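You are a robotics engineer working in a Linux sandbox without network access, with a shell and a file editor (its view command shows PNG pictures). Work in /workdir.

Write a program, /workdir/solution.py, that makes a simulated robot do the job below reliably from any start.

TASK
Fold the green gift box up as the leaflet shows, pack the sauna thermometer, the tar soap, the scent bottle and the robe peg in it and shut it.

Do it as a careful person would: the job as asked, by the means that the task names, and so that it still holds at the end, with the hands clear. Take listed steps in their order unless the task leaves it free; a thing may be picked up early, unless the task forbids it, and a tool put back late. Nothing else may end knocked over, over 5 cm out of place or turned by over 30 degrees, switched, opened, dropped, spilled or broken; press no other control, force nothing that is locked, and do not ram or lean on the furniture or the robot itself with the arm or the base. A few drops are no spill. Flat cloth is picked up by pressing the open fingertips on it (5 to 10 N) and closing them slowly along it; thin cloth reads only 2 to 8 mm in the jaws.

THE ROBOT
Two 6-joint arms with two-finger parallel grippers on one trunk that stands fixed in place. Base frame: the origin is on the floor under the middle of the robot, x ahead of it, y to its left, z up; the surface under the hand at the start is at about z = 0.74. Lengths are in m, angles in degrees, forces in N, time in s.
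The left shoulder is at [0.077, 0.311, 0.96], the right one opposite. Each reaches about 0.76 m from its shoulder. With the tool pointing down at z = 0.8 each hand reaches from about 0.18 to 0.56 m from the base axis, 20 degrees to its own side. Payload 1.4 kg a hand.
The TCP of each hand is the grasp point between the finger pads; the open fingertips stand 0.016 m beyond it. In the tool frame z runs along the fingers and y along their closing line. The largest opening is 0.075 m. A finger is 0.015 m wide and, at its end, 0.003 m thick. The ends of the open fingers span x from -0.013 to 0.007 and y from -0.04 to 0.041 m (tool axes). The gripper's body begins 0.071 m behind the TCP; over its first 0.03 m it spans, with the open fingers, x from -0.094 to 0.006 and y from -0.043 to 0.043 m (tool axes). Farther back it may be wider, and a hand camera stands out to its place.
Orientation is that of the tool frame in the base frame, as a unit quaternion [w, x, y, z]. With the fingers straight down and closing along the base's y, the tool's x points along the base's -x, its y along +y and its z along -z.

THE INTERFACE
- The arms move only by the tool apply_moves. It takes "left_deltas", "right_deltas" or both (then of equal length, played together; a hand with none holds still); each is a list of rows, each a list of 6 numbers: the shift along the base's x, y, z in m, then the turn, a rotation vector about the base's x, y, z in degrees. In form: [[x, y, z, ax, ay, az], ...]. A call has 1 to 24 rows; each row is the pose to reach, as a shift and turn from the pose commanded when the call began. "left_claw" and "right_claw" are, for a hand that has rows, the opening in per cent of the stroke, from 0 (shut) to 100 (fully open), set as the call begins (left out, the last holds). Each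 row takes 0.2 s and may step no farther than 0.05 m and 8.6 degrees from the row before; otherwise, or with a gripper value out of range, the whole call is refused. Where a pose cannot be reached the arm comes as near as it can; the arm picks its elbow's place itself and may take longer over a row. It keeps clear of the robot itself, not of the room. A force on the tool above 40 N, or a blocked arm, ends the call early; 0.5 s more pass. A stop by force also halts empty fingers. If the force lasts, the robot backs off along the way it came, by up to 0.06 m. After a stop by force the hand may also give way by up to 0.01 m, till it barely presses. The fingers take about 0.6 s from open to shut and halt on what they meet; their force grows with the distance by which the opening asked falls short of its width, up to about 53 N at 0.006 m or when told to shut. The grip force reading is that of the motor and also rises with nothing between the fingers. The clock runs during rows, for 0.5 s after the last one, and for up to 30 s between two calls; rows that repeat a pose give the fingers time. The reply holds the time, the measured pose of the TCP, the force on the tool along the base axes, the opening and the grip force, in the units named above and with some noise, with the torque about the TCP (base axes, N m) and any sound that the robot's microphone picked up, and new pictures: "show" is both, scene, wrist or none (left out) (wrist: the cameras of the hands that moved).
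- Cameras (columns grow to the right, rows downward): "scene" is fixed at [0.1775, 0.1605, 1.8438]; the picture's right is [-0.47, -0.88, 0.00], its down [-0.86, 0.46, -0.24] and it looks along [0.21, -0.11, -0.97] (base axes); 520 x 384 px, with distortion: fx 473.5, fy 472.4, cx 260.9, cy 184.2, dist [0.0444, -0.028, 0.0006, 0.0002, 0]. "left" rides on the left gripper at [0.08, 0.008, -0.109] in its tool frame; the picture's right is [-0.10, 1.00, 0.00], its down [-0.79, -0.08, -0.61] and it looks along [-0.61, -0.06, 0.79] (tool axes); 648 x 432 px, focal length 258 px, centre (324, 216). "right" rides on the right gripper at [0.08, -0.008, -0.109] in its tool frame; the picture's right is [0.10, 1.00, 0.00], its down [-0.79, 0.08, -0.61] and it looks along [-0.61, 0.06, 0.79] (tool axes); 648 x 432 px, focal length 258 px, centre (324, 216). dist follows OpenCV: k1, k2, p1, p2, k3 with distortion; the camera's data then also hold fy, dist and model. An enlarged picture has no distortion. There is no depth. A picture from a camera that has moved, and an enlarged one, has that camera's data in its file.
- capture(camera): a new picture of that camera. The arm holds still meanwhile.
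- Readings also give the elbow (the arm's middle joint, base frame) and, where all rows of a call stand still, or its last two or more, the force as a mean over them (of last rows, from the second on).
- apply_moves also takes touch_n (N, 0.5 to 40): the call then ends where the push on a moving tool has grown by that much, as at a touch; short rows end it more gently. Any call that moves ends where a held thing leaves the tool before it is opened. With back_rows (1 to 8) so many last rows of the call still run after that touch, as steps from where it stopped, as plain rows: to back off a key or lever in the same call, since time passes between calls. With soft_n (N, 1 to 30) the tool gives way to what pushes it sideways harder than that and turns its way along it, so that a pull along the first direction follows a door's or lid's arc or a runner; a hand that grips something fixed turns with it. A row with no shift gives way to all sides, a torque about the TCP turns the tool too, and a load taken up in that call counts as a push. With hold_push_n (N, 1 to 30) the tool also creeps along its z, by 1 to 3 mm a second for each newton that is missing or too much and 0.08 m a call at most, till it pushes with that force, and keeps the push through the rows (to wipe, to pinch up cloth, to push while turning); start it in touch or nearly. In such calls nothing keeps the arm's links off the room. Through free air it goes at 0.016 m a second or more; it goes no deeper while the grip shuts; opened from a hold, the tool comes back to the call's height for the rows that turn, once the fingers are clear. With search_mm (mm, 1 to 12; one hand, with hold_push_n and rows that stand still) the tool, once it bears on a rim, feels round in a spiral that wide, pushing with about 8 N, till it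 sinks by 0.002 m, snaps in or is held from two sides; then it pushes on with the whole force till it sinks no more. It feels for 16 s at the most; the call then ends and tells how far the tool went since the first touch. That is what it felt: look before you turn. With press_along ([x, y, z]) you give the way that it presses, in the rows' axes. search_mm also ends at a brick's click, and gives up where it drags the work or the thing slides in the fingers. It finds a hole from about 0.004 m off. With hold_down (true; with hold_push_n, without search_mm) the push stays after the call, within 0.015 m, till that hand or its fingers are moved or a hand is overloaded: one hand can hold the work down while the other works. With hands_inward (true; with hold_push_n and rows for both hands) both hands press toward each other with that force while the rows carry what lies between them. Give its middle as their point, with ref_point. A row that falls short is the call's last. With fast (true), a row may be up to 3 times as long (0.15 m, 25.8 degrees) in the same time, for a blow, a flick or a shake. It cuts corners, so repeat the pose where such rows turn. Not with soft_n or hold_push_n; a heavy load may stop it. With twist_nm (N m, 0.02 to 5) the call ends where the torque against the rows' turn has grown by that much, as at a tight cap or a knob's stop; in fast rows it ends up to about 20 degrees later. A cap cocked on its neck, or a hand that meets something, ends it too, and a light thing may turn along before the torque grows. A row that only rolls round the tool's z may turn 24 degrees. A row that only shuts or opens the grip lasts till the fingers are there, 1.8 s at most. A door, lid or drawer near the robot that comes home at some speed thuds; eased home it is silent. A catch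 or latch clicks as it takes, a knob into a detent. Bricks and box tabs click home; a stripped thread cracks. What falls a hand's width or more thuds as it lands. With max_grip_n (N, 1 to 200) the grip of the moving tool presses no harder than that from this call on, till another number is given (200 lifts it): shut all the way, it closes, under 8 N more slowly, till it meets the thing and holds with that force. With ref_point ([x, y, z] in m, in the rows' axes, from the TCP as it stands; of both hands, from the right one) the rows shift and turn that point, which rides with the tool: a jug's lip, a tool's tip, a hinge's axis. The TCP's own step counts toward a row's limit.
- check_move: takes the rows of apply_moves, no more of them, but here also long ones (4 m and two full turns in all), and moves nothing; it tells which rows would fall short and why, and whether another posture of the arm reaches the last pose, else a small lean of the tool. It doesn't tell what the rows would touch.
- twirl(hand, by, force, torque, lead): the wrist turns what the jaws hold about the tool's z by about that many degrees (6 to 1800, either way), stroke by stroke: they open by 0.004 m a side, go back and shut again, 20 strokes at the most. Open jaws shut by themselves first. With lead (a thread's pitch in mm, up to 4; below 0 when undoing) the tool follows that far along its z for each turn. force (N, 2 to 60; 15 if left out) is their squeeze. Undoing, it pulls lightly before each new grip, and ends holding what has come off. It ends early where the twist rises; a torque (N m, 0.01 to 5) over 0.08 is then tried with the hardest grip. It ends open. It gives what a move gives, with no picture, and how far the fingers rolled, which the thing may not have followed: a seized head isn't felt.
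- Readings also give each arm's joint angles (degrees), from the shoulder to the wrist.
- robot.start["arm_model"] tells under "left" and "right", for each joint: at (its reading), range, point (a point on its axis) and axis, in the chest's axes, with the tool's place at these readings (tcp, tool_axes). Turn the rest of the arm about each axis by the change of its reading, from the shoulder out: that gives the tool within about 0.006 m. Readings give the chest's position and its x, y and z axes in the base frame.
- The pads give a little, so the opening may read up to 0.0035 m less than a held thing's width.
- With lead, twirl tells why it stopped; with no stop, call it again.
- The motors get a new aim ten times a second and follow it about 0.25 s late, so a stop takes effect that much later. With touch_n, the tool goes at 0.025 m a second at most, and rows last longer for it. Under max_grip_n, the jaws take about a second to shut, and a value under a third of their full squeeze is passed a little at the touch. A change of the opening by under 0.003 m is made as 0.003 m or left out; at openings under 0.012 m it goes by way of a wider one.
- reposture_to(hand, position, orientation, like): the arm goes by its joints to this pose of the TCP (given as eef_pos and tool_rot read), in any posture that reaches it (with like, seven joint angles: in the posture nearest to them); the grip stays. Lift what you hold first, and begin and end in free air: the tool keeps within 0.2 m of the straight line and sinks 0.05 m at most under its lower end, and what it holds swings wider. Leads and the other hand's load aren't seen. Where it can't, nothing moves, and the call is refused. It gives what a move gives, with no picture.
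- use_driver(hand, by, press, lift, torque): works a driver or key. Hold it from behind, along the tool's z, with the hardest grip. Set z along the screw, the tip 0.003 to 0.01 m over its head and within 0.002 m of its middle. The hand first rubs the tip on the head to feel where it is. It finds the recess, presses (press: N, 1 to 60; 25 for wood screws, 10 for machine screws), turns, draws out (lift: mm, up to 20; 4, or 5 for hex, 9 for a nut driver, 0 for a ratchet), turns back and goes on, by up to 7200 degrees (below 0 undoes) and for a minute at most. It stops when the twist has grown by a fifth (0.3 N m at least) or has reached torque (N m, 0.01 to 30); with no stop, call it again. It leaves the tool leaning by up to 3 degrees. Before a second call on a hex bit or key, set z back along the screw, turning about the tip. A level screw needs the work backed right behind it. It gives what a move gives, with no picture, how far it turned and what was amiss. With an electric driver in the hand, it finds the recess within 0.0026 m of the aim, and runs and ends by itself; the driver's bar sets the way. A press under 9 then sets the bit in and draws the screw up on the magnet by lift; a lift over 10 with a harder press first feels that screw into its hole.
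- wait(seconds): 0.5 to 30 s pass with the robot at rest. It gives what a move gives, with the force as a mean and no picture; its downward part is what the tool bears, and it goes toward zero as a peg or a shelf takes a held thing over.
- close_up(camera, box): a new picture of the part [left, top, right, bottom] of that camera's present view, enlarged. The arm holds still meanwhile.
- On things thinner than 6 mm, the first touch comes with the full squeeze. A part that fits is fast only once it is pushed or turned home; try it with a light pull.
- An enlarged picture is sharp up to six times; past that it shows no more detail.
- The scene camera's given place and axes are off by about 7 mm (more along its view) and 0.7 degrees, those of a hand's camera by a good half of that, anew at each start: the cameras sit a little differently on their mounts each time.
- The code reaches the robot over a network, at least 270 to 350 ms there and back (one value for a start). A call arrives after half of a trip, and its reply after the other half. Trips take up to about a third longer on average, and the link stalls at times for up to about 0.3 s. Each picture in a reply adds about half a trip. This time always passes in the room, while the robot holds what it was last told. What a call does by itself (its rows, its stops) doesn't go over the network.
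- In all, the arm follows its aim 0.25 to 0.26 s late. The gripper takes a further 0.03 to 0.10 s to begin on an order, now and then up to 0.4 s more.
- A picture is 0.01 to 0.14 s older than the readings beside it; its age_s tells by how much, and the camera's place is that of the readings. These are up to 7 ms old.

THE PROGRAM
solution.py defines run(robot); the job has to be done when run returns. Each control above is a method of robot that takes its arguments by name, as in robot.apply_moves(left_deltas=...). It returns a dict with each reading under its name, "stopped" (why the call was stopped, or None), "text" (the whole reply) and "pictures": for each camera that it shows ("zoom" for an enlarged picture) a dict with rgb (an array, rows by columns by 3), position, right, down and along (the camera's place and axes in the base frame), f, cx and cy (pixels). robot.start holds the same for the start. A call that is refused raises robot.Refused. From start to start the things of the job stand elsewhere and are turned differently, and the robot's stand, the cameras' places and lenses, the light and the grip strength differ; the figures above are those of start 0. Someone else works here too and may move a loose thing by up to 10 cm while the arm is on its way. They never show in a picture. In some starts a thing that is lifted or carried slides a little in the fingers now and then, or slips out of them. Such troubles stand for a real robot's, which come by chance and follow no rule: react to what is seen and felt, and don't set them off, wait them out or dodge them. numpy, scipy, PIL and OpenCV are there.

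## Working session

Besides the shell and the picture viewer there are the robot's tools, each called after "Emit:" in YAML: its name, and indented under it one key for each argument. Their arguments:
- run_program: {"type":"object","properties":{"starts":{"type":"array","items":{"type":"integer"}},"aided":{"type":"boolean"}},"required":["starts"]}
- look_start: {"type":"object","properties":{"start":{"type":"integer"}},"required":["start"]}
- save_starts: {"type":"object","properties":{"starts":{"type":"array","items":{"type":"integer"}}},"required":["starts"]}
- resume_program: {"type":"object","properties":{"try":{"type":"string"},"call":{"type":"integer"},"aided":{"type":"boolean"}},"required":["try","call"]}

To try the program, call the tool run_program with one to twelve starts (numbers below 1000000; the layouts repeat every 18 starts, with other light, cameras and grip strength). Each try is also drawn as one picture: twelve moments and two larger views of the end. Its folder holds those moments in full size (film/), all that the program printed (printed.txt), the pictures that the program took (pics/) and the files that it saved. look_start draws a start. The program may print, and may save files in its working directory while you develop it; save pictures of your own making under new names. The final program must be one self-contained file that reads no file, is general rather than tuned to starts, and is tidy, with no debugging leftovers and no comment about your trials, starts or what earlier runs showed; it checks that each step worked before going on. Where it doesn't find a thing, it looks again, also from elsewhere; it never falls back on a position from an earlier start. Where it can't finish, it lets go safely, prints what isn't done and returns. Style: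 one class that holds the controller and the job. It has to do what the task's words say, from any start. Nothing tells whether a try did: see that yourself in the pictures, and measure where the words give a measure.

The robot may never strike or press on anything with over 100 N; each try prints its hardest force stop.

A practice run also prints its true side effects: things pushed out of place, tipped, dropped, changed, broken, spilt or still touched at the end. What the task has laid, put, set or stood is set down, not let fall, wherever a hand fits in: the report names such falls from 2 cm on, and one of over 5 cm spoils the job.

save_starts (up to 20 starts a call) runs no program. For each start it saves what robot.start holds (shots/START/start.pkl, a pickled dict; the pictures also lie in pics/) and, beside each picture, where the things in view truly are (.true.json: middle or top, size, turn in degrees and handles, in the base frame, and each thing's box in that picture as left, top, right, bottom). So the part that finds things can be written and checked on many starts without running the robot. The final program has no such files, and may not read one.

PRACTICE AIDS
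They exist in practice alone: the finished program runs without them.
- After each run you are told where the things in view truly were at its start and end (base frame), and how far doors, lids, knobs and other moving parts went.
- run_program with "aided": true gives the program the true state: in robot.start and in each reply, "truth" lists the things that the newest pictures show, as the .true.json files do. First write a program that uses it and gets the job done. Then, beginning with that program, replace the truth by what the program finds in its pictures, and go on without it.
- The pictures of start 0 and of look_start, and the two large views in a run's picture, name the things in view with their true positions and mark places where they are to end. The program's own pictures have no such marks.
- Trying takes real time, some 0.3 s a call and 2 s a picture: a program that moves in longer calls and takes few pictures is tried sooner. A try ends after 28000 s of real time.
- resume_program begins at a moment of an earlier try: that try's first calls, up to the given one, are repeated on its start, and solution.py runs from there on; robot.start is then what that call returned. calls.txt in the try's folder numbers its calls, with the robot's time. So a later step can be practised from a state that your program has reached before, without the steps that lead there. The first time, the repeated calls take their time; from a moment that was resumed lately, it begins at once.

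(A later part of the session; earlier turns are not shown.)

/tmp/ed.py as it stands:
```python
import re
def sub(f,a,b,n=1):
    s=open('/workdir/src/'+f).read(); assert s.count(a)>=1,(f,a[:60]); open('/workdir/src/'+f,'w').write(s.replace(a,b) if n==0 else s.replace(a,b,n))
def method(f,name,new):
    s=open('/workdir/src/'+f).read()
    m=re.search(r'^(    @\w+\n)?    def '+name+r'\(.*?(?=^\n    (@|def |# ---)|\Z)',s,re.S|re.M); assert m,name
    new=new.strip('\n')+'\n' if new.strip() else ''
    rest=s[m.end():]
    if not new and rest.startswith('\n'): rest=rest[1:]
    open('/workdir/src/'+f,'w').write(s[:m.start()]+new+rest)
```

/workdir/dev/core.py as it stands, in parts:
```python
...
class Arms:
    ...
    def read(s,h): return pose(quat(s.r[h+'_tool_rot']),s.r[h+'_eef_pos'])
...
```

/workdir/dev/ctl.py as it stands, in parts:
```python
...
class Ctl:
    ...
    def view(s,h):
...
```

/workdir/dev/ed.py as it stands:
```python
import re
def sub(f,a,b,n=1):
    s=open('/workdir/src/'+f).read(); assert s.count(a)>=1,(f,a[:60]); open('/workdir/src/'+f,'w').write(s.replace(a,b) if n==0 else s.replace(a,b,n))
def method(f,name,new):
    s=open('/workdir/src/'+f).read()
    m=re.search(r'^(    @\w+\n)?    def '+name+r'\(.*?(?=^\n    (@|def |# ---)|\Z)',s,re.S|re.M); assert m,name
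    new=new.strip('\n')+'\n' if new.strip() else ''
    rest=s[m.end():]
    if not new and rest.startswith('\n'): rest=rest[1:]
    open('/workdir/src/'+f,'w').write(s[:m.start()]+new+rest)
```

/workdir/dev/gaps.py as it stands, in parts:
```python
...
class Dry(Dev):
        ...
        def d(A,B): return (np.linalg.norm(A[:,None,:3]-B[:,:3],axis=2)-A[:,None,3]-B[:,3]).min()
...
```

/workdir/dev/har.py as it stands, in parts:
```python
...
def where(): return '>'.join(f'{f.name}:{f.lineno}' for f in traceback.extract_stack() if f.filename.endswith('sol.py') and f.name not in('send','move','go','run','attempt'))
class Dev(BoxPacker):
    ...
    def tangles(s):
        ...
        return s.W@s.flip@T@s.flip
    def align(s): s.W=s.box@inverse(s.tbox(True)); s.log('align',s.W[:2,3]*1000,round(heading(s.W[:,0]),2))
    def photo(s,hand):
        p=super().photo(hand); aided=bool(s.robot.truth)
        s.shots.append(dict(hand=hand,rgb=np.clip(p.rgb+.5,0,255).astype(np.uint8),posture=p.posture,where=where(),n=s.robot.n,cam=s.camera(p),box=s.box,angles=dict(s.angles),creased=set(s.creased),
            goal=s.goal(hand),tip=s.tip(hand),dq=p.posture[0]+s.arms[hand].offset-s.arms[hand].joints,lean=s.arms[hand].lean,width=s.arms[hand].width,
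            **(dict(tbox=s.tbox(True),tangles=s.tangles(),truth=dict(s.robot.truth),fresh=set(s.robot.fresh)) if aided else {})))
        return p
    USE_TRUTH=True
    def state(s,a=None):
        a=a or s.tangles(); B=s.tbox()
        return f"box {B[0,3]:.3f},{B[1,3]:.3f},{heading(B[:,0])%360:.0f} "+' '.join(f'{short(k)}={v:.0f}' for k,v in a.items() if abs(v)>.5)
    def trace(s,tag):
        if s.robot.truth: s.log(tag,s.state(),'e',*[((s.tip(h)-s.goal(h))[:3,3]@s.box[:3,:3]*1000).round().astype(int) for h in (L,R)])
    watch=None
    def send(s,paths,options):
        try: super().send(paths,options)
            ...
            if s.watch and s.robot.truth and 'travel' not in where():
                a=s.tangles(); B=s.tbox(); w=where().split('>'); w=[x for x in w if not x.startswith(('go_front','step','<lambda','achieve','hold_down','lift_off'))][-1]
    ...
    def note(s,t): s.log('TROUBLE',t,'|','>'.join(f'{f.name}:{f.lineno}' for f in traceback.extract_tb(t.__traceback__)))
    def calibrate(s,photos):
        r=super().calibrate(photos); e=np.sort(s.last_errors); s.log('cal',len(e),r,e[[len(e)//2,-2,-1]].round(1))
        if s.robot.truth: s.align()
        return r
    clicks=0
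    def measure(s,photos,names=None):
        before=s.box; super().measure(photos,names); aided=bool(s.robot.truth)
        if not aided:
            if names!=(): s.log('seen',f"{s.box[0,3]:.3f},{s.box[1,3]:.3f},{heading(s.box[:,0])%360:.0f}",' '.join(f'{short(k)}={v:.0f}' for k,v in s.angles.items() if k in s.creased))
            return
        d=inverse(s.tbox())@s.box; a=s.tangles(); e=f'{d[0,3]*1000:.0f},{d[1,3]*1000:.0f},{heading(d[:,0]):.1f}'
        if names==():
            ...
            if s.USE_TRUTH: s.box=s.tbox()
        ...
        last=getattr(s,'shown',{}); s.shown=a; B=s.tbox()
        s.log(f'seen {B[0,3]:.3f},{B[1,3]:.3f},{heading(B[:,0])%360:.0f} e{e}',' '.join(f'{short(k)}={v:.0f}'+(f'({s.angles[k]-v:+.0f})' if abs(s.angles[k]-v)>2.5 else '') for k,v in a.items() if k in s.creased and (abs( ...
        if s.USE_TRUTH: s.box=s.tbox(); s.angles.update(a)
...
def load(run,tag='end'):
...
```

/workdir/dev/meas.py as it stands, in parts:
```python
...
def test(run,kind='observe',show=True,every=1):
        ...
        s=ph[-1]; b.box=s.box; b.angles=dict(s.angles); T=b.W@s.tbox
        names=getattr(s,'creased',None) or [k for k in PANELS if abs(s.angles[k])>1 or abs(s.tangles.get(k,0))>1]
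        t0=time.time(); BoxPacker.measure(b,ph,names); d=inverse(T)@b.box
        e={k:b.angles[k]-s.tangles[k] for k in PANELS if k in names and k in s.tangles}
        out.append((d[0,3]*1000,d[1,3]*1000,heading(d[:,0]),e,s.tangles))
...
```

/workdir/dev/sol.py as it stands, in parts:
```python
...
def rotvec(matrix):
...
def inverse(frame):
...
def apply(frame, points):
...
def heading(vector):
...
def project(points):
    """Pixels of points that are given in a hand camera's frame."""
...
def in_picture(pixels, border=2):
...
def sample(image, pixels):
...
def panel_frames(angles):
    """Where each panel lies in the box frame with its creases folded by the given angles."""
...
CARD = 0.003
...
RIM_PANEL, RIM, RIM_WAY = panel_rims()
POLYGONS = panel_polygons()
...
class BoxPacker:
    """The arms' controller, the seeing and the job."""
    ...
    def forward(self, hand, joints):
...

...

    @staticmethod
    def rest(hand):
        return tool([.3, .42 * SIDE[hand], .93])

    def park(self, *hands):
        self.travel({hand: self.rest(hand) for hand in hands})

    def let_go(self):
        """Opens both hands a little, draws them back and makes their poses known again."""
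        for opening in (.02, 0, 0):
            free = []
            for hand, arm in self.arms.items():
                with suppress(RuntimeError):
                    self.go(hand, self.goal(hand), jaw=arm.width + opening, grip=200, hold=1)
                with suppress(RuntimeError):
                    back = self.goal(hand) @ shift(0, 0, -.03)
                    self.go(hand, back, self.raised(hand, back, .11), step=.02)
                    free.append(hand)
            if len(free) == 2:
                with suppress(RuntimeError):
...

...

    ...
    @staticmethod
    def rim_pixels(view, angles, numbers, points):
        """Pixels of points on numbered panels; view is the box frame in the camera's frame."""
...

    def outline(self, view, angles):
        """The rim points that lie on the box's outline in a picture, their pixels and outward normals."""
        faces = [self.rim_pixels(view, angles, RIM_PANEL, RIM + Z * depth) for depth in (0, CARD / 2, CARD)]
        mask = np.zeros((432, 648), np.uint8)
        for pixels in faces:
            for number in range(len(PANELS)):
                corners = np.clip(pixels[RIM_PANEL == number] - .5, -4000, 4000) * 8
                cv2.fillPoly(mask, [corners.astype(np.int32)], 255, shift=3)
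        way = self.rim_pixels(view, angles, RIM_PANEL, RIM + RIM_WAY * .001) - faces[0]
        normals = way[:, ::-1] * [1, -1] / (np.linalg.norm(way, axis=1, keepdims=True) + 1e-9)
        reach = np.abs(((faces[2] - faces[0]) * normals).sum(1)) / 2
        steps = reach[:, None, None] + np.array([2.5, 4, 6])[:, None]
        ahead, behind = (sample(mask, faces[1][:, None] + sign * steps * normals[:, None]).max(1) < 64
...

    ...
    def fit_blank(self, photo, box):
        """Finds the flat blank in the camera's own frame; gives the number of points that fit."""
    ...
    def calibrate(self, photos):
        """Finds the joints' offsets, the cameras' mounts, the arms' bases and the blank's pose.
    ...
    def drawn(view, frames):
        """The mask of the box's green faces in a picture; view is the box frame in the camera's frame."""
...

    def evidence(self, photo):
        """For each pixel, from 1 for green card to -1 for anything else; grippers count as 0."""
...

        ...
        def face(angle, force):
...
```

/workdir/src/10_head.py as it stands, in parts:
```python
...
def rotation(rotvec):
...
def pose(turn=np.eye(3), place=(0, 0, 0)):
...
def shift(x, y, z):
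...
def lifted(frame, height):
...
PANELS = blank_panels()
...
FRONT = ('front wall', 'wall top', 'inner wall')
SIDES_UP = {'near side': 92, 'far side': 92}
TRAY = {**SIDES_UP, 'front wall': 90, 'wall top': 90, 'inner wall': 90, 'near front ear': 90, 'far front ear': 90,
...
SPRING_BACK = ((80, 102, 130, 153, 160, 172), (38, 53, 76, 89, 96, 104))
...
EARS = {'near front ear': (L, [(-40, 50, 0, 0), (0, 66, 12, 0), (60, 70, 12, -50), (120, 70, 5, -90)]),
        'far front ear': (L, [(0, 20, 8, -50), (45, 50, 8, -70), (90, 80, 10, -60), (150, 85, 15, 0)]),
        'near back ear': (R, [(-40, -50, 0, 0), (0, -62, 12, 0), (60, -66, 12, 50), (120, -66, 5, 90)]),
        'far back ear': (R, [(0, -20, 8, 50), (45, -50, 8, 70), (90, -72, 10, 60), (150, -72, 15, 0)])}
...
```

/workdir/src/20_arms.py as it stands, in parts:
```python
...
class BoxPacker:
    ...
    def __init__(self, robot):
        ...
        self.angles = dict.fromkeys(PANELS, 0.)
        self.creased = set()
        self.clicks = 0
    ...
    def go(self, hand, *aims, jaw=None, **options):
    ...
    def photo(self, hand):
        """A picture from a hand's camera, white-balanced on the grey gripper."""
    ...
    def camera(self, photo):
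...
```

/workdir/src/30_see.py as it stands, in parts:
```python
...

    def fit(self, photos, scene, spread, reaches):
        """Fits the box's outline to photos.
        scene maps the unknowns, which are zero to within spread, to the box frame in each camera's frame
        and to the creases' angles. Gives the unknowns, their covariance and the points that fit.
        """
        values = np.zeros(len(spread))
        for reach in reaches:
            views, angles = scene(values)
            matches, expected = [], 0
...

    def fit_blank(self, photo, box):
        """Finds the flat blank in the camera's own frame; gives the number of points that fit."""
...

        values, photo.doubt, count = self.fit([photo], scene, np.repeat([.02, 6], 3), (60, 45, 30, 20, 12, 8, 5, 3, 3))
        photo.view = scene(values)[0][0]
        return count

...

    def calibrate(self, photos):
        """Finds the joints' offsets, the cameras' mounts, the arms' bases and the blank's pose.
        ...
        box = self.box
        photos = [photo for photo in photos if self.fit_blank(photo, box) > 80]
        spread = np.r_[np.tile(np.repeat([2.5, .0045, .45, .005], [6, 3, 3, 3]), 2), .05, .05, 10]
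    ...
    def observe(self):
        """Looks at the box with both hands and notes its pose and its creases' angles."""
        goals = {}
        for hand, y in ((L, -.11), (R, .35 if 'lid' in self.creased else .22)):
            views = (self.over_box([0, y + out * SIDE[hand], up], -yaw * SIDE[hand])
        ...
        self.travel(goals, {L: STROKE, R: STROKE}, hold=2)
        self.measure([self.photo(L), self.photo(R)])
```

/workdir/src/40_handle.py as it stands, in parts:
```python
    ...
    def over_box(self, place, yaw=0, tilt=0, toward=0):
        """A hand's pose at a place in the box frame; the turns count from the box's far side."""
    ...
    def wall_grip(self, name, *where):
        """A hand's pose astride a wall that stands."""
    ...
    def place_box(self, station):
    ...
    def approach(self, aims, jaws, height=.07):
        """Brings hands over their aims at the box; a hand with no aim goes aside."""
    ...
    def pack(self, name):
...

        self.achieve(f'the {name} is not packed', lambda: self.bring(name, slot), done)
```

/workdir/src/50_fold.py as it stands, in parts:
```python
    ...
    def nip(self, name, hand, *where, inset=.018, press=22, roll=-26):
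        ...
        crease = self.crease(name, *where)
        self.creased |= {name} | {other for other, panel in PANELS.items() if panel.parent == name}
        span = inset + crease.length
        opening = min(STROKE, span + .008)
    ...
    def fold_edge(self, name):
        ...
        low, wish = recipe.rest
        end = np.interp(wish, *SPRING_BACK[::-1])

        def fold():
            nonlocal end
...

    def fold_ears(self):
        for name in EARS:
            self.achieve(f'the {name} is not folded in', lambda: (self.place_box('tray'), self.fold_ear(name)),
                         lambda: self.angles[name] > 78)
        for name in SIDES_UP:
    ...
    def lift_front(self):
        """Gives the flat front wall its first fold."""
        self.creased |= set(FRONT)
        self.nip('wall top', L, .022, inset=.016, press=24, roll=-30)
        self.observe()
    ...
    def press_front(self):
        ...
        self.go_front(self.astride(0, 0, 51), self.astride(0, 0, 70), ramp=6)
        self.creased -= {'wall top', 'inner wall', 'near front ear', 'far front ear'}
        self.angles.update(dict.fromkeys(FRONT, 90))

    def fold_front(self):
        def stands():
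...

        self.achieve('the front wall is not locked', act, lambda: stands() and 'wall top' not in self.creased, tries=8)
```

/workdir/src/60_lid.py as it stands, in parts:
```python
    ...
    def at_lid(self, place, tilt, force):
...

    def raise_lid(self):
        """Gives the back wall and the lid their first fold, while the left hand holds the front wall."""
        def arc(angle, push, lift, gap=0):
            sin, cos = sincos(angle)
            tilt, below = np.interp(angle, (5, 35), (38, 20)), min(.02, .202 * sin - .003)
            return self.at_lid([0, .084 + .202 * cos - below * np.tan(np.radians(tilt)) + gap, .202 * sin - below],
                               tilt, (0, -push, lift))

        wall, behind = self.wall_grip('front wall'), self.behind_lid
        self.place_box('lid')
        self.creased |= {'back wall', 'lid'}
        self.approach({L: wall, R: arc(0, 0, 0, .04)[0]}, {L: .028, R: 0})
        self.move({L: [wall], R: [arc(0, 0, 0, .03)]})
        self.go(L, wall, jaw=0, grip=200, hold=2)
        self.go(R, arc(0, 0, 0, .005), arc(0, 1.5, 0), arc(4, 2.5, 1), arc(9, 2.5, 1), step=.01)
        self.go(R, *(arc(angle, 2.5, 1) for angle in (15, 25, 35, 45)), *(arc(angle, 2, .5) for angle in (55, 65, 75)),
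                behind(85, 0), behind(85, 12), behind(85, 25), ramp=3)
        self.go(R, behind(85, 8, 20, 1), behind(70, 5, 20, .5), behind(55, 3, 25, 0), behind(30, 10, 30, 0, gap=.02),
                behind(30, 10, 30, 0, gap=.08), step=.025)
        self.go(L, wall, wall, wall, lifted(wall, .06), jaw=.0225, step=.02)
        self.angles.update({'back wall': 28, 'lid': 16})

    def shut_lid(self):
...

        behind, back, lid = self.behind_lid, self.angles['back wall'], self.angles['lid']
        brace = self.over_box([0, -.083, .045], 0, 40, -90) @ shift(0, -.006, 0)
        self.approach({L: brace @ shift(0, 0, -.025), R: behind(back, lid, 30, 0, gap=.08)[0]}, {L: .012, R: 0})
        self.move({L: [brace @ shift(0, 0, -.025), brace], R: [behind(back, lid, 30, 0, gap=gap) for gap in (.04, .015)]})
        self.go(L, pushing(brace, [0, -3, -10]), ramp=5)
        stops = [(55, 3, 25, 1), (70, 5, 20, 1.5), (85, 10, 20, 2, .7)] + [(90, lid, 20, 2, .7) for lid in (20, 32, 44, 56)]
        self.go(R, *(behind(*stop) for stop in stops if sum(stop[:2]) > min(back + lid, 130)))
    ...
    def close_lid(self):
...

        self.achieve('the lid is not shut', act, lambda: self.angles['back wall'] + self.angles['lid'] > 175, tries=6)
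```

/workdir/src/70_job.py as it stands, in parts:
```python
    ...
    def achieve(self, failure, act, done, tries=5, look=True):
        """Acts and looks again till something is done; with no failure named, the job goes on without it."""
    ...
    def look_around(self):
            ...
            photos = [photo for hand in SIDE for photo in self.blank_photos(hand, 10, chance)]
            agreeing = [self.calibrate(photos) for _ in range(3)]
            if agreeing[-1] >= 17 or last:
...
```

```bash
cd /workdir && N=130 V="shif" tools/lg
```

```text
== 091_start0
[573 1289s] rais72 0 -0 57 b [0 0] l[0 -1 -1]w28 r[2 0 0]w0
[574 1291s] rais73 0 -0 57 b [0 0] l[1 -1 -2]w9
[575 1293s] rais74 0 3 65 b [-2 -9] r[-2 7 0]w0
[577 1300s] rais75 1 32 58 b [-2 -9] r[1 -6 0]w0
[578 1304s] rais77 1 12 42 b [-2 -9] r[3 -1 -1]w0
[579 1306s] rais79 1 12 42 b [-2 -9] l[-2 -4 0]w23
[582 1311s] seen 0.355,-0.009,180 e0,11,-0.1 front=89(+14) wt=89(+13) iw=90(+18) bw=1(+9) lid=19(-7) flap=45(-16) ns=91(+5) nfe=90 nbe=91 nw=99(+20) fs=91(+4) ffe=89 fbe=88(-78) fw=100(+3)
[593 1333s] seen 0.351,-0.001,181 e1,-1,0.7 
[597 1343s] rais72 1 21 45 b [0 0] l[-1 -1 0]w28 r[0 0 -1]w0
[598 1345s] rais73 1 21 45 b [1 5] l[0 -3 -1]w9
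[599 1347s] rais74 2 26 49 b [1 5] r[3 -10 8]w0
[601 1354s] rais75 1 29 50 b [1 5] r[0 -7 0]w0
[602 1358s] rais77 1 13 51 b [1 5] r[3 1 -1]w0
[603 1360s] rais79 0 12 51 b [1 5] l[0 -3 0]w23
[606 1365s] seen 0.350,-0.015,180 e-6,13,-0.7 front=89(+7) wt=86(+14) iw=93(+21) bw=0(+12) lid=19(-11) ns=91(-8) nfe=90(+6) nw=99(+7) fs=91(+8) ffe=89(+8) fbe=88(-78)
[617 1388s] seen 0.350,0.000,180 e-0,-2,0.0 flap=45(-7)
[621 1398s] rais72 1 21 45 b [0 0] l[0 0 25]w28 r[1 1 0]w0
[622 1400s] rais73 1 21 45 b [0 0] l[1 -9 26]w0
[623 1402s] rais74 1 22 47 b [0 1] r[2 -10 7]w0
[625 1409s] rais75 1 29 47 b [0 1] r[0 -6 0]w0
[626 1413s] rais77 1 12 50 b [0 1] r[2 0 -1]w0
[627 1415s] rais79 1 12 50 b [0 1] l[-2 -1 2]w22
[630 1420s] seen 0.350,-0.016,180 e0,-1,-0.2 wt=88(-3) iw=91(+3) lid=18 ffe=89(+17)
[641 1442s] seen 0.350,-0.001,180 e0,-1,0.3 
[645 1452s] rais72 1 20 45 b [0 0] l[-1 0 25]w28 r[1 0 -1]w0
[646 1454s] rais73 1 20 45 b [0 0] l[0 -9 25]w0
[647 1456s] rais74 1 22 47 b [0 1] r[3 -11 7]w0
[649 1463s] rais75 1 29 48 b [0 1] r[1 -7 0]w0
[650 1467s] rais77 1 12 50 b [0 1] r[4 0 -1]w0
[651 1469s] rais79 1 12 50 b [0 0] l[-2 -1 2]w22
[654 1474s] seen 0.350,-0.014,180 e0,8,-0.1 front=89(-5) wt=89(+9) iw=90(+12) bw=1(+5) flap=45(-19) nw=99(+22) ffe=89(+10) fbe=88(-76)
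[665 1497s] seen 0.350,-0.001,180 e-0,-1,0.2 fbe=88(+4)
[669 1507s] rais72 1 19 45 b [0 0] l[-1 -1 25]w28 r[1 1 -1]w0
[670 1508s] rais73 1 20 45 b [0 1] l[-1 -8 26]w0
[671 1511s] rais74 1 22 47 b [0 1] r[2 -10 7]w0
[673 1518s] rais75 1 28 48 b [0 1] r[0 -7 0]w0
[674 1522s] rais77 1 12 51 b [0 1] r[3 -1 -1]w0
[675 1524s] rais79 1 12 50 b [0 2] l[-2 -2 2]w22
[678 1529s] seen 0.350,-0.014,180 e1,11,0.0 wt=90(+6) iw=90(+22) bw=1(+5) flap=45(-7) nw=99(+15) fbe=88(-72)
[689 1551s] seen 0.350,-0.000,180 e-0,-1,0.3 
[693 1561s] rais72 1 20 45 b [0 0] l[0 -1 25]w28 r[1 0 0]w0
[694 1563s] rais73 1 20 45 b [0 0] l[-1 -7 25]w0
[695 1566s] rais74 1 22 47 b [0 0] r[2 -10 7]w0
[697 1572s] rais75 1 29 48 b [0 1] r[-1 -7 -1]w0
[698 1576s] rais77 1 12 50 b [0 1] r[1 -1 0]w0
[699 1578s] rais79 1 12 50 b [0 1] l[-2 -2 2]w22
[702 1583s] seen 0.350,-0.010,180 e0,-0,0.1 wt=90(+9) nfe=90(+5) ffe=89(+16)
sol.Unfinished: the lid is not shut
end@702 
```

```bash
cd /workdir && cat > dev/show.py <<'EOF'
from har import *
def overlay(b,s,box,angles):
    m=b.drawn(inverse(b.camera(s))@box,list(panel_frames(angles).values())[1:]); im=np.clip(s.rgb*1.2,0,255).astype(np.uint8)
    im[cv2.morphologyEx(m,cv2.MORPH_GRADIENT,np.ones((2,2)))>0]=(255,0,0); return im
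def sheet(ims,n=3,scale=1):
    ims=ims+[ims[0]*0]*(-len(ims)%n); im=np.vstack([np.hstack(ims[i:i+n]) for i in range(0,len(ims),n)])
    cv2.imwrite('/tmp/m.png',cv2.resize(im,None,fx=scale,fy=scale,interpolation=cv2.INTER_AREA)[...,::-1])
EOF
cat > /tmp/v.py <<'EOF'
from show import *
b,S=load('091_start0')
S=[s for s in S if 'observe' in s.where][:2]
sheet([overlay(b,s,b.W@s.tbox,s.tangles) for s in S],2)
EOF
tools/py /tmp/v.py
```

```text
(no output)
```

View /tmp/m.png

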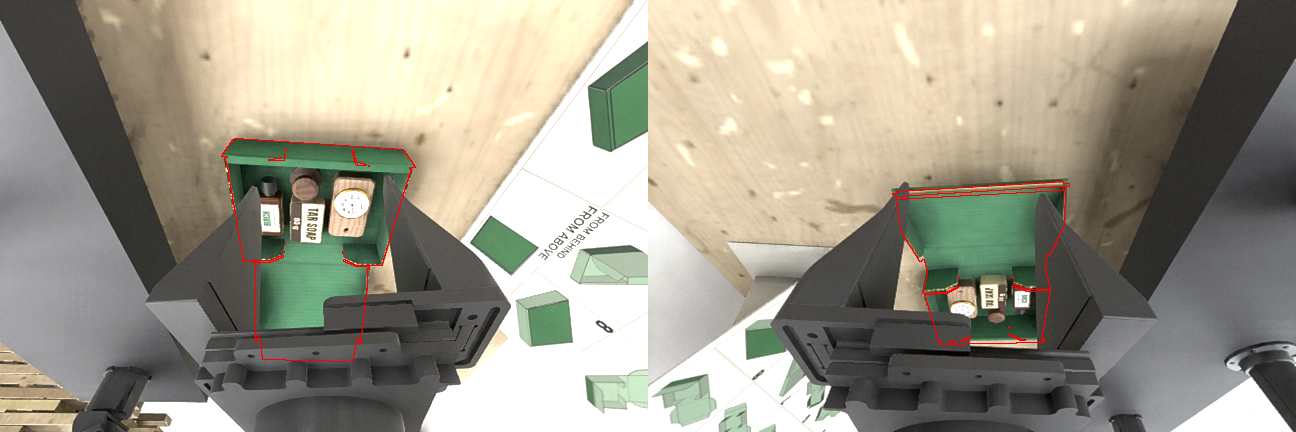

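```bash
cd /workdir && ls dev/*.py | tr '\n' ' '; cat > /tmp/c.py <<'EOF'
from har import *
from gaps import dry
import sol
def run(r):
    b,S=load(r); ph=[s for s in S if 'blank_photos' in s.where][-20:]
    for i in range(2): BoxPacker.calibrate(b,ph)
    e=np.sort(b.last_errors); T=ph[0].tbox; d=inverse(T)@b.box
    res=np.array([(lambda E:np.r_[E[:3,3]*1000,rotvec(E)])(p.view@inverse(b.box)@b.camera(p)) for p in ph])
    print(r,len(e),e[[len(e)//2,-2,-1]].round(1),'box',(d[:2,3]*1000).round(1),round(heading(d[:,0]),2),'rms',res.std(0).round(2),'z',[round(b.arms[h].base[2,3]*1000,1) for h in (L,R)],[round(b.forward(h,b.arms[h].home)[2,3]*1000-880,1) for h in (L,R)], np.mean([b.fit_blank(p,b.box) for p in ph]))
for r in ('081_start0','081_start3','080_start17','079_start14'): run(r)
EOF
tools/py /tmp/c.py; cat > /tmp/e.py <<'EOF'
from ed import *
method('30_see.py','rim_pixels','''
    @staticmethod
    def drawn(view, angles):
        """The mask of the box's green faces in a picture; view is the box frame in the camera's frame."""
        mask, frames = np.zeros((432, 648), np.uint8), list(panel_frames(angles).values())[1:]
        for number in np.argsort([frame[2] @ [*face.mean(0), 1] for frame, (face, _) in zip(frames, POLYGONS)]):
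            frame, (face, cuts) = view @ frames[number], POLYGONS[number]
            for corners, colour in ((cuts, 0), (face[None] + Z * CARD * (frame[:3, 2] @ frame[:3, 3] < 0), 1)):
                pixels = np.clip(project(apply(frame, corners)) - .5, -4000, 4000) * 8
                cv2.fillPoly(mask, pixels.astype(np.int32), colour, shift=3)
        return mask

    @staticmethod
    def rim_pixels(view, angles, numbers, points):
        """Pixels of points on numbered panels, on the faces that are turned to the camera."""
        frames = (view @ np.array(list(panel_frames(angles).values())[1:]))[numbers]
        facing = (frames[:, :3, 2] * frames[:, :3, 3]).sum(1, keepdims=True) < 0
        return project((frames[:, :3, :3] @ (points + facing * Z * CARD)[..., None])[..., 0] + frames[:, :3, 3])
''')
s=open('/workdir/src/30_see.py').read()
i=s.rindex("    @staticmethod\n    def drawn"); j=s.index("    def evidence")
open('/workdir/src/30_see.py','w').write(s[:i]+s[j:])
method('30_see.py','outline','''
    def outline(self, view, angles):
        """The rim points that lie on the box's outline in a picture, their pixels and outward normals."""
        mask, pixels = self.drawn(view, angles), self.rim_pixels(view, angles, RIM_PANEL, RIM)
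        way = self.rim_pixels(view, angles, RIM_PANEL, RIM + RIM_WAY * .001) - pixels
        normals = way[:, ::-1] * [1, -1] / (np.linalg.norm(way, axis=1, keepdims=True) + 1e-9)
        steps = np.array([2.5, 4, 6])[:, None] * normals[:, None]
        ahead, behind = (~sample(mask, pixels[:, None] + sign * steps).any(1) for sign in (1, -1))
        normals[behind] *= -1
        keep = (ahead != behind) & in_picture(pixels) & (np.linalg.norm(way, axis=1) > .15)
        return RIM_PANEL[keep], RIM[keep], pixels[keep], normals[keep]
''')
EOF
tools/py /tmp/e.py && python3 dev/mk.py && tools/py /tmp/c.py
```

```text
dev/boxmodel.py dev/cal1.py dev/cal2.py dev/cal3.py dev/cal4.py dev/core.py dev/ctl.py dev/dry.py dev/ed.py dev/ex.py dev/fitcoll.py dev/fold1.py dev/gaps.py dev/har.py dev/meas.py dev/mk.py dev/search.py dev/shape.py dev/show.py dev/sol.py dev/tips.py dev/x1.py dev/x_cal.py 081_start0 20 [2.1 3.5 3.7] box [0.9 5.7] -1.05 rms [0.85 0.49 0.72 0.17 0.14 0.14] z [(3.5), (-0.0)] [(3.5), (-0.0)] 273.8
081_start3 20 [2.7 3.9 5.1] box [ 3.9 -2.7] 0.35 rms [0.91 1.29 0.87 0.33 0.25 0.17] z [(-4.5), (2.7)] [(-4.5), (2.7)] 214.4
080_start17 20 [2.7 3.6 4. ] box [-5.5  2.9] 0.68 rms [0.69 1.05 0.57 0.15 0.19 0.12] z [(0.9), (2.1)] [(0.9), (2.1)] 256.6
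079_start14 20 [3.6 5.6 5.8] box [-5.4 -1.7] 0.45 rms [1.03 0.84 0.82 0.24 0.29 0.18] z [(3.9), (1.4)] [(3.9), (1.4)] 286.25
081_start0 20 [1.9 3.3 3.6] box [1.1 5.3] -1.06 rms [0.62 0.49 0.77 0.15 0.12 0.11] z [(4.1), (0.1)] [(4.1), (0.1)] 285.55
081_start3 20 [  2.8  92.1 170. ] box [ 4.2 -3.2] 0.32 rms [17.   31.14 33.05 12.25  2.77  4.37] z [(-5.0), (3.0)] [(-5.0), (3.0)] 225.0
080_start17 20 [2.  3.  3.9] box [-4.9  2.5] 0.64 rms [0.45 0.9  0.43 0.14 0.18 0.1 ] z [(1.3), (5.3)] [(1.3), (5.2)] 265.45
079_start14 20 [3.1 4.5 5. ] box [-5.2 -2. ] 0.42 rms [0.82 0.61 0.85 0.22 0.26 0.16] z [(5.1), (1.2)] [(5.1), (1.2)] 298.75
```

```bash
cd /workdir && cat > /tmp/e.py <<'EOF'
from ed import *
sub('30_see.py','def fit(self, photos, scene, spread, reaches):','def fit(self, photos, scene, spread, most):')
sub('30_see.py','        for reach in reaches:\n','        for reach in (reach for reach in (60, 45, 30, 20, 12, 8, 5, 3, 3) if reach <= most):\n')
sub('30_see.py','''        and to the creases' angles. Gives the unknowns, their covariance and the points that fit.''','''        and to the creases' angles. The outline may be off by most pixels. Gives the unknowns, their
        covariance and the number of points that fit.''')
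sub('30_see.py','def fit_blank(self, photo, box):','def fit_blank(self, photo, box, most=60):')
sub('30_see.py','(60, 45, 30, 20, 12, 8, 5, 3, 3))\n        photo.view','most)\n        photo.view')
sub('30_see.py','def calibrate(self, photos):','def calibrate(self, photos, most):')
sub('30_see.py','if self.fit_blank(photo, box) > 80]','if self.fit_blank(photo, box, most) > 80]')
sub('70_job.py','[self.calibrate(photos) for _ in range(3)]','[self.calibrate(photos, most) for most in (60, 30, 8)]')
method('30_see.py','measure','''
    def measure(self, photos, names):
        """Notes the box's pose and the angles of the named creases."""
        views = [inverse(self.camera(photo)) @ self.box for photo in photos]
        evidence = list(map(self.evidence, photos))
        first, ways = np.array([0., 0, 0] + [self.angles[name] for name in names]), np.eye(3 + len(names))

        def state(values):
            move = pose(rotation(Z * values[2] / 2.5), (*values[:2] / 1000, 0))
            return move, {**self.angles, **dict(zip(names, values[3:]))}

        def cover(values):
            move, angles = state(values)
            return (sum(image[self.drawn(view @ move, angles) > 0].sum() for view, image in zip(views, evidence))
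                    - 15 * np.sqrt(np.abs(values - first)).sum())

        def climb(values, steps, ways):
            best = cover(values)
            for step, way, sign in product(steps, ways, (1, -1)):
                while (better := cover(values + sign * step * way)) > best:
                    values, best = values + sign * step * way, better
            return values

        def scene(changes):
            move, angles = state(values + changes[:len(values)])
            slips = changes[len(values):].reshape(-1, 6)
            return [pose(rotation(slip[3:]), slip[:3]) @ view @ move for slip, view in zip(slips, views)], angles

        values = first
        for _ in range(2):
            values = climb(values, (24, 12, 6, 3), ways[:3])
            for chain in (*CHAINS, *([name] for name in names)):
                chosen = np.isin(['x', 'y', 'yaw', *names], chain)
                angles = range(-48 * chain[0].endswith('ear'), 126, 6) if chosen.sum() == len(chain) else ()
                values = max([values] + [np.where(chosen, angle, values) for angle in angles], key=cover)
            values = climb(values, (8, 4, 2), ways)
        spread = np.r_[np.full(len(values), 4.), np.tile(np.repeat([.0007, .15], 3), len(photos))]
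        move, self.angles = state(values + self.fit(photos, scene, spread, 8)[0][:len(values)])
        self.box = self.box @ move
''')
sub('30_see.py',"self.measure([self.photo(L), self.photo(R)])","self.measure([self.photo(L), self.photo(R)], self.loose)")
sub('30_see.py',"""((L, -.11), (R, .35 if 'lid' in self.creased else .22))""","""((L, -.04 if upright and not raised else -.12), (R, .34 if raised else .26))""")
sub('30_see.py',"""        goals = {}
        for hand, y in""","""        goals, upright, raised = {}, self.angles['front wall'] > 70, 'lid' in self.loose
        for hand, y in""")
sub('10_head.py',"SIDES_UP = {","CHAINS = (FRONT, FRONT[1:], ('back wall', 'lid'))\nSIDES_UP = {")
sub('20_arms.py',"self.creased = set()","self.loose = []")
sub('50_fold.py',"        self.creased |= {name} | {other for other, panel in PANELS.items() if panel.parent == name}\n","")
sub('50_fold.py',"        end = np.interp(wish, *SPRING_BACK[::-1])\n","        end = np.interp(wish, *SPRING_BACK[::-1])\n        self.loose = [name] + [other for other, panel in PANELS.items() if panel.parent == name]\n")
sub('50_fold.py',"    def fold_ears(self):\n","    def fold_ears(self):\n        self.loose = [*SIDES_UP, *EARS]\n")
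sub('50_fold.py',"        self.creased |= set(FRONT)\n","")
sub('50_fold.py',"        self.creased -= {'wall top', 'inner wall', 'near front ear', 'far front ear'}\n","        self.loose = ['front wall']\n")
sub('50_fold.py',"""        self.achieve('the front wall is not locked', act, lambda: stands() and 'wall top' not in self.creased, tries=8)""",
"""        self.loose = FRONT
        self.achieve('the front wall is not locked', act, lambda: stands() and self.loose != FRONT, tries=8)""")
sub('50_fold.py',"""            self.place_box('tray')
            if stands():""","""            self.loose = FRONT
            self.place_box('tray')
            if stands():""")
sub('40_handle.py',"""        self.achieve(f'the {name} is not packed',""","""        self.loose = []
        self.achieve(f'the {name} is not packed',""")
method('60_lid.py','raise_lid','''
    def raise_lid(self):
        """Gives the back wall its first fold: the right hand lifts the flap while the left holds the front wall."""
        def swing(back, force=0, flap=None):
            flap = flap or np.interp(back, (0, 65), (80, 58))
            frame = panel_frames({'back wall': back, 'flap': flap})['flap']
            return self.at_lid(apply(frame, [0, PANELS['flap'].pivot[1] + .013, CARD / 2]), 90 - back - flap,
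                               rotation(X * back) @ [0, force, force])

        self.place_box('lid')
        wall = self.wall_grip('front wall')
        self.approach({L: wall, R: swing(0)[0]}, {L: .028, R: .05})
        self.move({L: [wall], R: [shift(*self.box[:3, 1] * .005) @ swing(0)[0]]}, step=.02)
        self.go(L, wall, jaw=0, grip=200, hold=2)
        self.go(R, swing(0), jaw=0, grip=20, hold=2)
        self.go(R, swing(3, 1.5), *(swing(back, 2) for back in (10, 20, 35, 50, 65)), step=.025, hold=3)
        self.go(R, swing(50, 1), swing(38, 0, 58), swing(30, 0, 58), step=.025)
        rest = swing(30, 0, 58)[0]
        self.go(R, rest, rest, rest, lifted(rest, .05), shift(*self.box[:3, :3] @ [0, .06, .06]) @ rest, jaw=.04, grip=200)
        self.go(L, wall, wall, wall, lifted(wall, .06), jaw=.0225, step=.02)
        self.angles['back wall'] = 30
''')
sub('60_lid.py',"< 25:","< 15:")
sub('60_lid.py',"""        self.achieve('the lid is not shut',""","""        self.loose = ['back wall', 'lid', 'flap']
        self.achieve('the lid is not shut',""")
sub('60_lid.py',"""        behind, back, lid = self.behind_lid, self.angles['back wall'], self.angles['lid']
""","""        behind, back, lid = self.behind_lid, self.angles['back wall'], self.angles['lid']
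        tilt = np.interp(back + lid, (20, 80), (45, 20))
""")
sub('60_lid.py',"""R: behind(back, lid, 30, 0, gap=.08)[0]}""","""R: start[0]}""")
sub('60_lid.py',"""R: [behind(back, lid, 30, 0, gap=gap) for gap in (.04, .015)]})""","""R: start[1:]})""")
sub('60_lid.py',"""        brace = self.over_box([0, -.083""","""        start = [shift(*self.box[:3, 1] * gap) @ behind(back, lid, tilt)[0] for gap in (.1, .07, .045)]
        brace = self.over_box([0, -.083""")
sub('60_lid.py',"stops = [(55, 3, 25, 1), ","stops = [(40, 0, 38, 1), (55, 3, 28, 1), ")
EOF
tools/py /tmp/e.py && python3 dev/mk.py && python3 - <<'EOF'
s=open('/workdir/dev/har.py').read()
s=s.replace("creased=set(s.creased)","loose=list(s.loose)").replace("k in s.creased","k in names").replace("def measure(s,photos,names=None)","def measure(s,photos,names)")
s=s.replace("def calibrate(s,photos):\n        r=super().calibrate(photos);","def calibrate(s,photos,most):\n        r=super().calibrate(photos,most);")
s=s.replace("    clicks=0\n","    clicks=0; loose=[]\n").replace(" and (abs(v-last.get(k,0))>2 or abs(s.angles[k]-v)>4)"," and (abs(v-last.get(k,0))>2 or abs(s.angles[k]-v)>3.5)")
open('/workdir/dev/har.py','w').write(s)
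s=open('/workdir/dev/meas.py').read()
s=s.replace("names=getattr(s,'creased',None) or [k for k in PANELS if abs(s.angles[k])>1 or abs(s.tangles.get(k,0))>1]","""names=getattr(s,'loose',None)
        if names is None: names=[k for k in PANELS if k in s.tangles and abs(s.angles[k]-s.tangles[k])>1.5]
        if kind!='observe': names=()""")
open('/workdir/dev/meas.py','w').write(s)
EOF
tools/py dev/meas.py 083_start0 084_start0 086_start0 089_start0 091_start0 | paste -sd'|' | fold -w 220
```

```text
083_start0|127 0.3s -1.0,0.0,-0.0 |137 0.3s -0.9,0.1,-0.0 |151 0.8s -0.5,-0.1,-0.1 |161 0.3s -0.4,-0.8,-0.1 |171 0.3s -0.3,-0.4,-0.0 |190 0.4s 0.1,-0.6,0.1 |207 0.3s -0.0,-0.4,0.1 |224 0.3s 0.1,-0.2,0.0 |234 0.3s -0.0,-0
.4,0.0 |251 0.3s 0.0,-0.8,0.0 |268 0.3s -0.0,-0.7,0.0 |278 0.3s -0.2,-0.6,0.1 |295 0.3s 0.4,-0.6,-0.0 |316 0.8s -0.1,-0.5,-0.0 |326 0.3s -0.0,-0.5,0.1 |342 0.3s 0.1,-0.4,-0.1 |084_start0|161 0.3s -0.5,-0.5,-0.1 |171 0.3s
 -0.4,-0.9,-0.0 |186 0.8s -0.3,-0.3,0.0 |196 0.4s -0.1,0.3,0.0 |207 0.4s 0.4,0.4,0.0 |219 0.4s -0.2,-0.4,-0.1 |230 0.4s 0.1,-0.2,-0.1 |241 0.6s -0.2,-0.3,-0.0 fbe89+3|250 0.3s -0.8,-0.1,-0.0 |259 0.3s -0.4,-0.0,0.0 |269 
0.4s -0.6,-0.2,0.0 |303 0.8s -0.4,-0.8,-0.0 wt10-5 iw1+9|337 1.2s 0.0,1.0,-0.1 wt54+5 iw66-6 nfe89+3 ffe89+2|371 0.7s -0.2,-0.3,-0.1 front13+10 wt50-30 iw62-41|405 0.9s -0.6,0.7,-0.1 wt43-12 iw55+12|439 0.9s -0.7,0.2,-0.
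1 wt44-9 iw55+8|473 0.9s -0.4,0.3,-0.1 front13+2 wt45-10 iw56+9|086_start0|279 0.8s -0.3,-0.8,0.0 wt10-3 iw2+5|309 0.7s -0.3,1.0,-0.0 nfe90+3 ffe89+2|338 0.9s -0.7,0.8,-0.1 wt32+22 iw79-24|089_start0|383 0.3s 0.2,-1.7,0.
0 |393 0.3s -0.3,-2.1,0.0 |408 0.3s 0.5,-1.8,-0.1 |418 0.4s 0.4,-1.9,-0.0 |431 0.4s 0.4,-2.7,-0.0 flap57-2|441 0.3s -0.5,0.6,0.1 |483 0.3s -0.8,0.7,-0.0 |537 0.3s -0.5,0.4,-0.0 |091_start0|582 0.8s -0.5,0.7,-0.1 bw1+3 li
d19-5 flap45-21|593 0.3s -0.1,-2.6,-0.1 |606 0.7s -0.1,-0.7,-0.1 bw0-8 lid19+12|617 0.4s -0.1,0.3,-0.1 |630 1.1s -0.4,-0.8,-0.1 wt88-9 iw91+3 bw1-3 lid18+5|641 0.3s -0.1,-1.8,-0.0 |654 1.1s -1.5,-0.2,-0.1 iw90+11 bw1+3 l
id18-2|665 0.3s -0.3,-0.2,-0.1 |678 0.8s 0.1,-1.1,-0.0 bw1-5 lid18+8|689 0.3s -0.8,-2.5,-0.1 |702 1.1s -0.7,-0.4,0.1 wt90+5 iw89+4 bw1+2
```

```bash
cd /workdir && sed -i 's/    USE_TRUTH=True/    USE_TRUTH=False/' dev/har.py
```

```text
(no output)
```

Emit:
resume_program:
  try: "090_start0"
  call: 569
  aided: true

```text
start 0: the program ran to its end; ended at 1525 s after 129 calls; force stops 0; side effects: none; picture: runs/092_start0/film.png
truly, at the start (base frame, m): green gift box middle [0.347, 0.009, 0.741], turned -166.0 degrees; sauna thermometer middle [0.52, 0.206, 0.752], turned 115.0 degrees; green gift box inside top [0.348, 0.008, 0.743], turned -166.0 degrees; tar soap middle [0.466, 0.365, 0.752], turned -55.0 degrees; scent bottle middle [0.255, -0.38, 0.752], turned -120.0 degrees; robe peg middle [0.385, -0.379, 0.755], turned 104.0 degrees; green gift box lid middle [0.396, -0.191, 0.741], turned to 0.0 degrees (shut 90.0, open 0.0); green gift box right lid wing middle [0.285, -0.222, 0.741], turned to 0.0 degrees (shut 90.0, open 0.0); green gift box back wall middle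 [0.372, -0.094, 0.741], turned to -0.0 degrees (shut 90.0, open 0.0); green gift box right back ear middle [0.25, -0.123, 0.741], turned to 0.0 degrees (shut 90.0, open 0.0); green gift box lid flap middle [0.419, -0.284, 0.741], turned to 0.0 degrees (shut 90.0, open 0.0); green gift box left lid wing middle [0.509, -0.167, 0.741], turned to 0.0 degrees (shut 90.0, open 0.0); green gift box left back ear middle [0.494, -0.063, 0.741], turned to 0.0 degrees (shut 90.0, open 0.0); green gift box right side middle [0.225, -0.021, 0.741], turned to 0.0 degrees (shut 90.0, open 0.0); green gift box left side middle [0.469, 0.039, 0.741], turned to 0.0 degrees (shut 90.0, open 0.0); green gift box front wall middle [0.322, 0.112, 0.741], turned to -0.0 degrees (shut 90.0, open 0.0)
truly, at the end (base frame, m): green gift box middle [0.351, 0.011, 0.741], turned -179.0 degrees; sauna thermometer middle [0.398, 0.003, 0.755], turned 90.0 degrees; green gift box inside top [0.351, 0.009, 0.743], turned -179.0 degrees; tar soap middle [0.339, -0.019, 0.755], turned -90.0 degrees; scent bottle middle [0.289, -0.003, 0.755], turned 92.0 degrees; robe peg middle [0.335, 0.037, 0.758], turned 145.0 degrees; green gift box wall top middle [0.349, 0.09, 0.79], turned to 82.4 degrees (shut 90.0, open 0.0); green gift box front wall middle [0.349, 0.093, 0.766], turned to 89.5 degrees (shut 90.0, open 0.0); green gift box inner wall middle [0.349, 0.086, 0.767], turned to 96.7 degrees (shut 90.0, open 0.0); green gift box lid flap middle [0.355, -0.282, 0.758], turned to 57.3 degrees (shut 90.0, open 0.0); green gift box left side middle [0.452, 0.013, 0.766], turned to 90.7 degrees (shut 90.0, open 0.0); green gift box right side middle [0.25, 0.009, 0.766], turned to 91.3 degrees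 (shut 90.0, open 0.0); green gift box lid middle [0.354, -0.195, 0.742], turned to -0.0 degrees (shut 90.0, open 0.0); green gift box left lid wing middle [0.448, -0.197, 0.76], turned to 100.0 degrees (shut 90.0, open 0.0); green gift box right lid wing middle [0.26, -0.2, 0.76], turned to 98.8 degrees (shut 90.0, open 0.0); green gift box right back ear middle [0.278, -0.068, 0.765], turned to 90.8 degrees (shut 90.0, open 0.0)
truly, parts that move: green gift box lid turns from 90 (shut) to 0 (open) degrees: 0 at the start, -0.1 to 0.1 on the way, -0 at the end; green gift box right lid wing turns from 90 (shut) to 0 (open) degrees: 0 at the start, 0 to 98.9 on the way, 98.8 at the end; green gift box back wall turns from 90 (shut) to 0 (open) degrees: -0 at the start, -0 to 0.4 on the way, 0 at the end; green gift box right back ear turns from 90 (shut) to 0 (open) degrees: 0 at the start, 0 to 91.2 on the way, 90.8 at the end; green gift box lid flap turns from 90 (shut) to 0 (open) degrees: 0 at the start, 0 to 79.6 on the way, 57.3 at the end; green gift box left lid wing turns from 90 (shut) to 0 (open) degrees: 0 at the start, 0 to 100.1 on the way, 100 at the end; green gift box left back ear turns from 90 (shut) to 0 (open) degrees: 0 at the start, 0 to 87.9 on the way, 87.6 at the end; green gift box right side turns from 90 (shut) to 0 (open) degrees: 0 at the start, 0 to 91.4 on the way, 91.3 at the end
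sol.Unfinished: the lid is not shut
```

```bash
cd /workdir && N=60 V="shif" tools/lg
```

```text
== 092_start0
[573 1289s] rais74 0 -0 57 b [0 0] l[0 0 0]w28 r[1 1 0]w50
[574 1291s] rais75 0 -0 57 b [0 0] l[1 -1 -3]w9
[575 1292s] rais76 0 -0 57 b [0 0] r[2 0 -1]w35
[575 1292s] TROUBLE a pose is out of the right hand's reach | act:1631>raise_lid:1577>move:516
[576 1294s] let_91 0 0 67 b [0 -3] l[0 -1 -3]w29
[577 1296s] let_94 0 -0 79 b [1 -2] l[0 -1 1]w29
[578 1297s] let_91 0 -0 64 b [1 -2] r[2 -1 -1]w23
[579 1299s] let_94 0 -0 57 b [1 -2] r[1 1 1]w23
[585 1310s] seen 0.352,0.004,180 e-0,0,-0.1 flap=57
[589 1319s] rais74 0 -0 57 b [0 0] l[-1 -1 0]w28 r[1 0 0]w50
[590 1320s] rais75 0 -0 57 b [0 -1] l[-1 -1 -1]w9
[591 1323s] rais76 0 -0 66 b [0 -1] r[1 0 -2]w20
[591 1323s] TROUBLE a pose is out of the right hand's reach | act:1631>raise_lid:1577>move:516
[592 1324s] let_91 0 0 80 b [1 -2] l[-1 -1 -1]w29
[593 1326s] let_94 0 0 79 b [1 -2] l[-1 -2 1]w29
[594 1328s] let_91 0 0 64 b [1 -2] r[1 -1 -1]w23
[595 1330s] let_94 0 -0 57 b [1 -2] r[1 0 2]w23
[601 1340s] seen 0.352,0.005,180 e-1,0,0.1 bw=0(-4) lid=-0(+5)
[605 1350s] rais74 0 -0 57 b [1 0] l[-2 -1 0]w28 r[0 0 0]w50
[606 1351s] rais75 0 -0 57 b [1 -1] l[-2 -1 -1]w9
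[607 1353s] rais76 0 -0 57 b [1 -1] r[2 -1 -1]w38
[607 1353s] TROUBLE a pose is out of the right hand's reach | act:1631>raise_lid:1577>move:516
[608 1355s] let_91 0 0 68 b [0 -5] l[-1 -1 -1]w29
[609 1356s] let_94 0 -0 79 b [1 -4] l[-1 -3 1]w29
[610 1358s] let_91 0 0 63 b [1 -4] r[2 -2 -1]w23
[611 1360s] let_94 0 -0 57 b [0 -4] r[0 -2 2]w23
[617 1370s] seen 0.352,0.009,180 e-0,0,0.1 bw=0(-4) lid=-0(+5)
[628 1392s] seen 0.350,0.004,180 e0,0,0.1 bw=0(-4) lid=-0(+5)
[632 1401s] rais74 0 -0 57 b [0 0] l[-1 -1 0]w28 r[1 0 0]w50
[633 1403s] rais75 0 -0 57 b [0 -1] l[-1 -1 0]w9
[634 1404s] rais76 0 -0 57 b [0 -1] r[1 -1 0]w35
[634 1404s] TROUBLE a pose is out of the right hand's reach | act:1631>raise_lid:1577>move:516
[635 1406s] let_91 0 0 66 b [0 -4] l[0 -2 -1]w29
[636 1408s] let_94 0 -0 79 b [0 -3] l[-1 -1 1]w29
[637 1409s] let_91 0 -0 64 b [0 -3] r[2 -2 -1]w23
[638 1411s] let_94 0 -0 57 b [0 -3] r[0 0 1]w23
[644 1421s] seen 0.350,0.007,180 e0,-0,0.1 lid=-0(+4)
[655 1444s] seen 0.350,0.004,180 e-0,1,-0.1 
[659 1453s] rais74 0 -0 57 b [0 -1] l[-1 -1 0]w28 r[1 -1 0]w50
[660 1454s] rais75 0 -0 57 b [0 -1] l[0 -2 -1]w9
[661 1456s] rais76 0 -0 57 b [0 -1] r[2 -1 -1]w35
[661 1456s] TROUBLE a pose is out of the right hand's reach | act:1631>raise_lid:1577>move:516
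[662 1457s] let_91 0 0 66 b [0 -4] l[0 -2 -2]w29
[663 1459s] let_94 0 -0 79 b [0 -4] l[-1 -2 0]w29
[664 1461s] let_91 0 0 64 b [0 -4] r[2 -3 -1]w23
[665 1463s] let_94 0 -0 57 b [0 -4] r[1 -1 1]w22
[671 1473s] seen 0.349,0.007,180 e-0,0,0.2 
[682 1494s] seen 0.352,0.003,180 e0,1,0.1 lid=-0(+4)
[686 1504s] rais74 0 -0 57 b [0 -1] l[-1 -2 -1]w28 r[0 1 0]w50
[687 1505s] rais75 0 -0 57 b [0 -1] l[-1 -2 -1]w9
[688 1507s] rais76 0 -0 57 b [0 -1] r[2 -1 -1]w35
[688 1507s] TROUBLE a pose is out of the right hand's reach | act:1631>raise_lid:1577>move:516
[689 1508s] let_91 0 0 68 b [0 -5] l[0 -2 -3]w29
[690 1510s] let_94 0 -0 79 b [1 -3] l[-1 -2 1]w29
[691 1511s] let_91 0 0 64 b [1 -3] r[2 -2 -1]w23
[692 1513s] let_94 0 -0 57 b [1 -3] r[0 0 2]w23
[698 1524s] seen 0.351,0.005,180 e-1,0,-0.1 lid=-0(+4)
sol.Unfinished: the lid is not shut
end@698 
```

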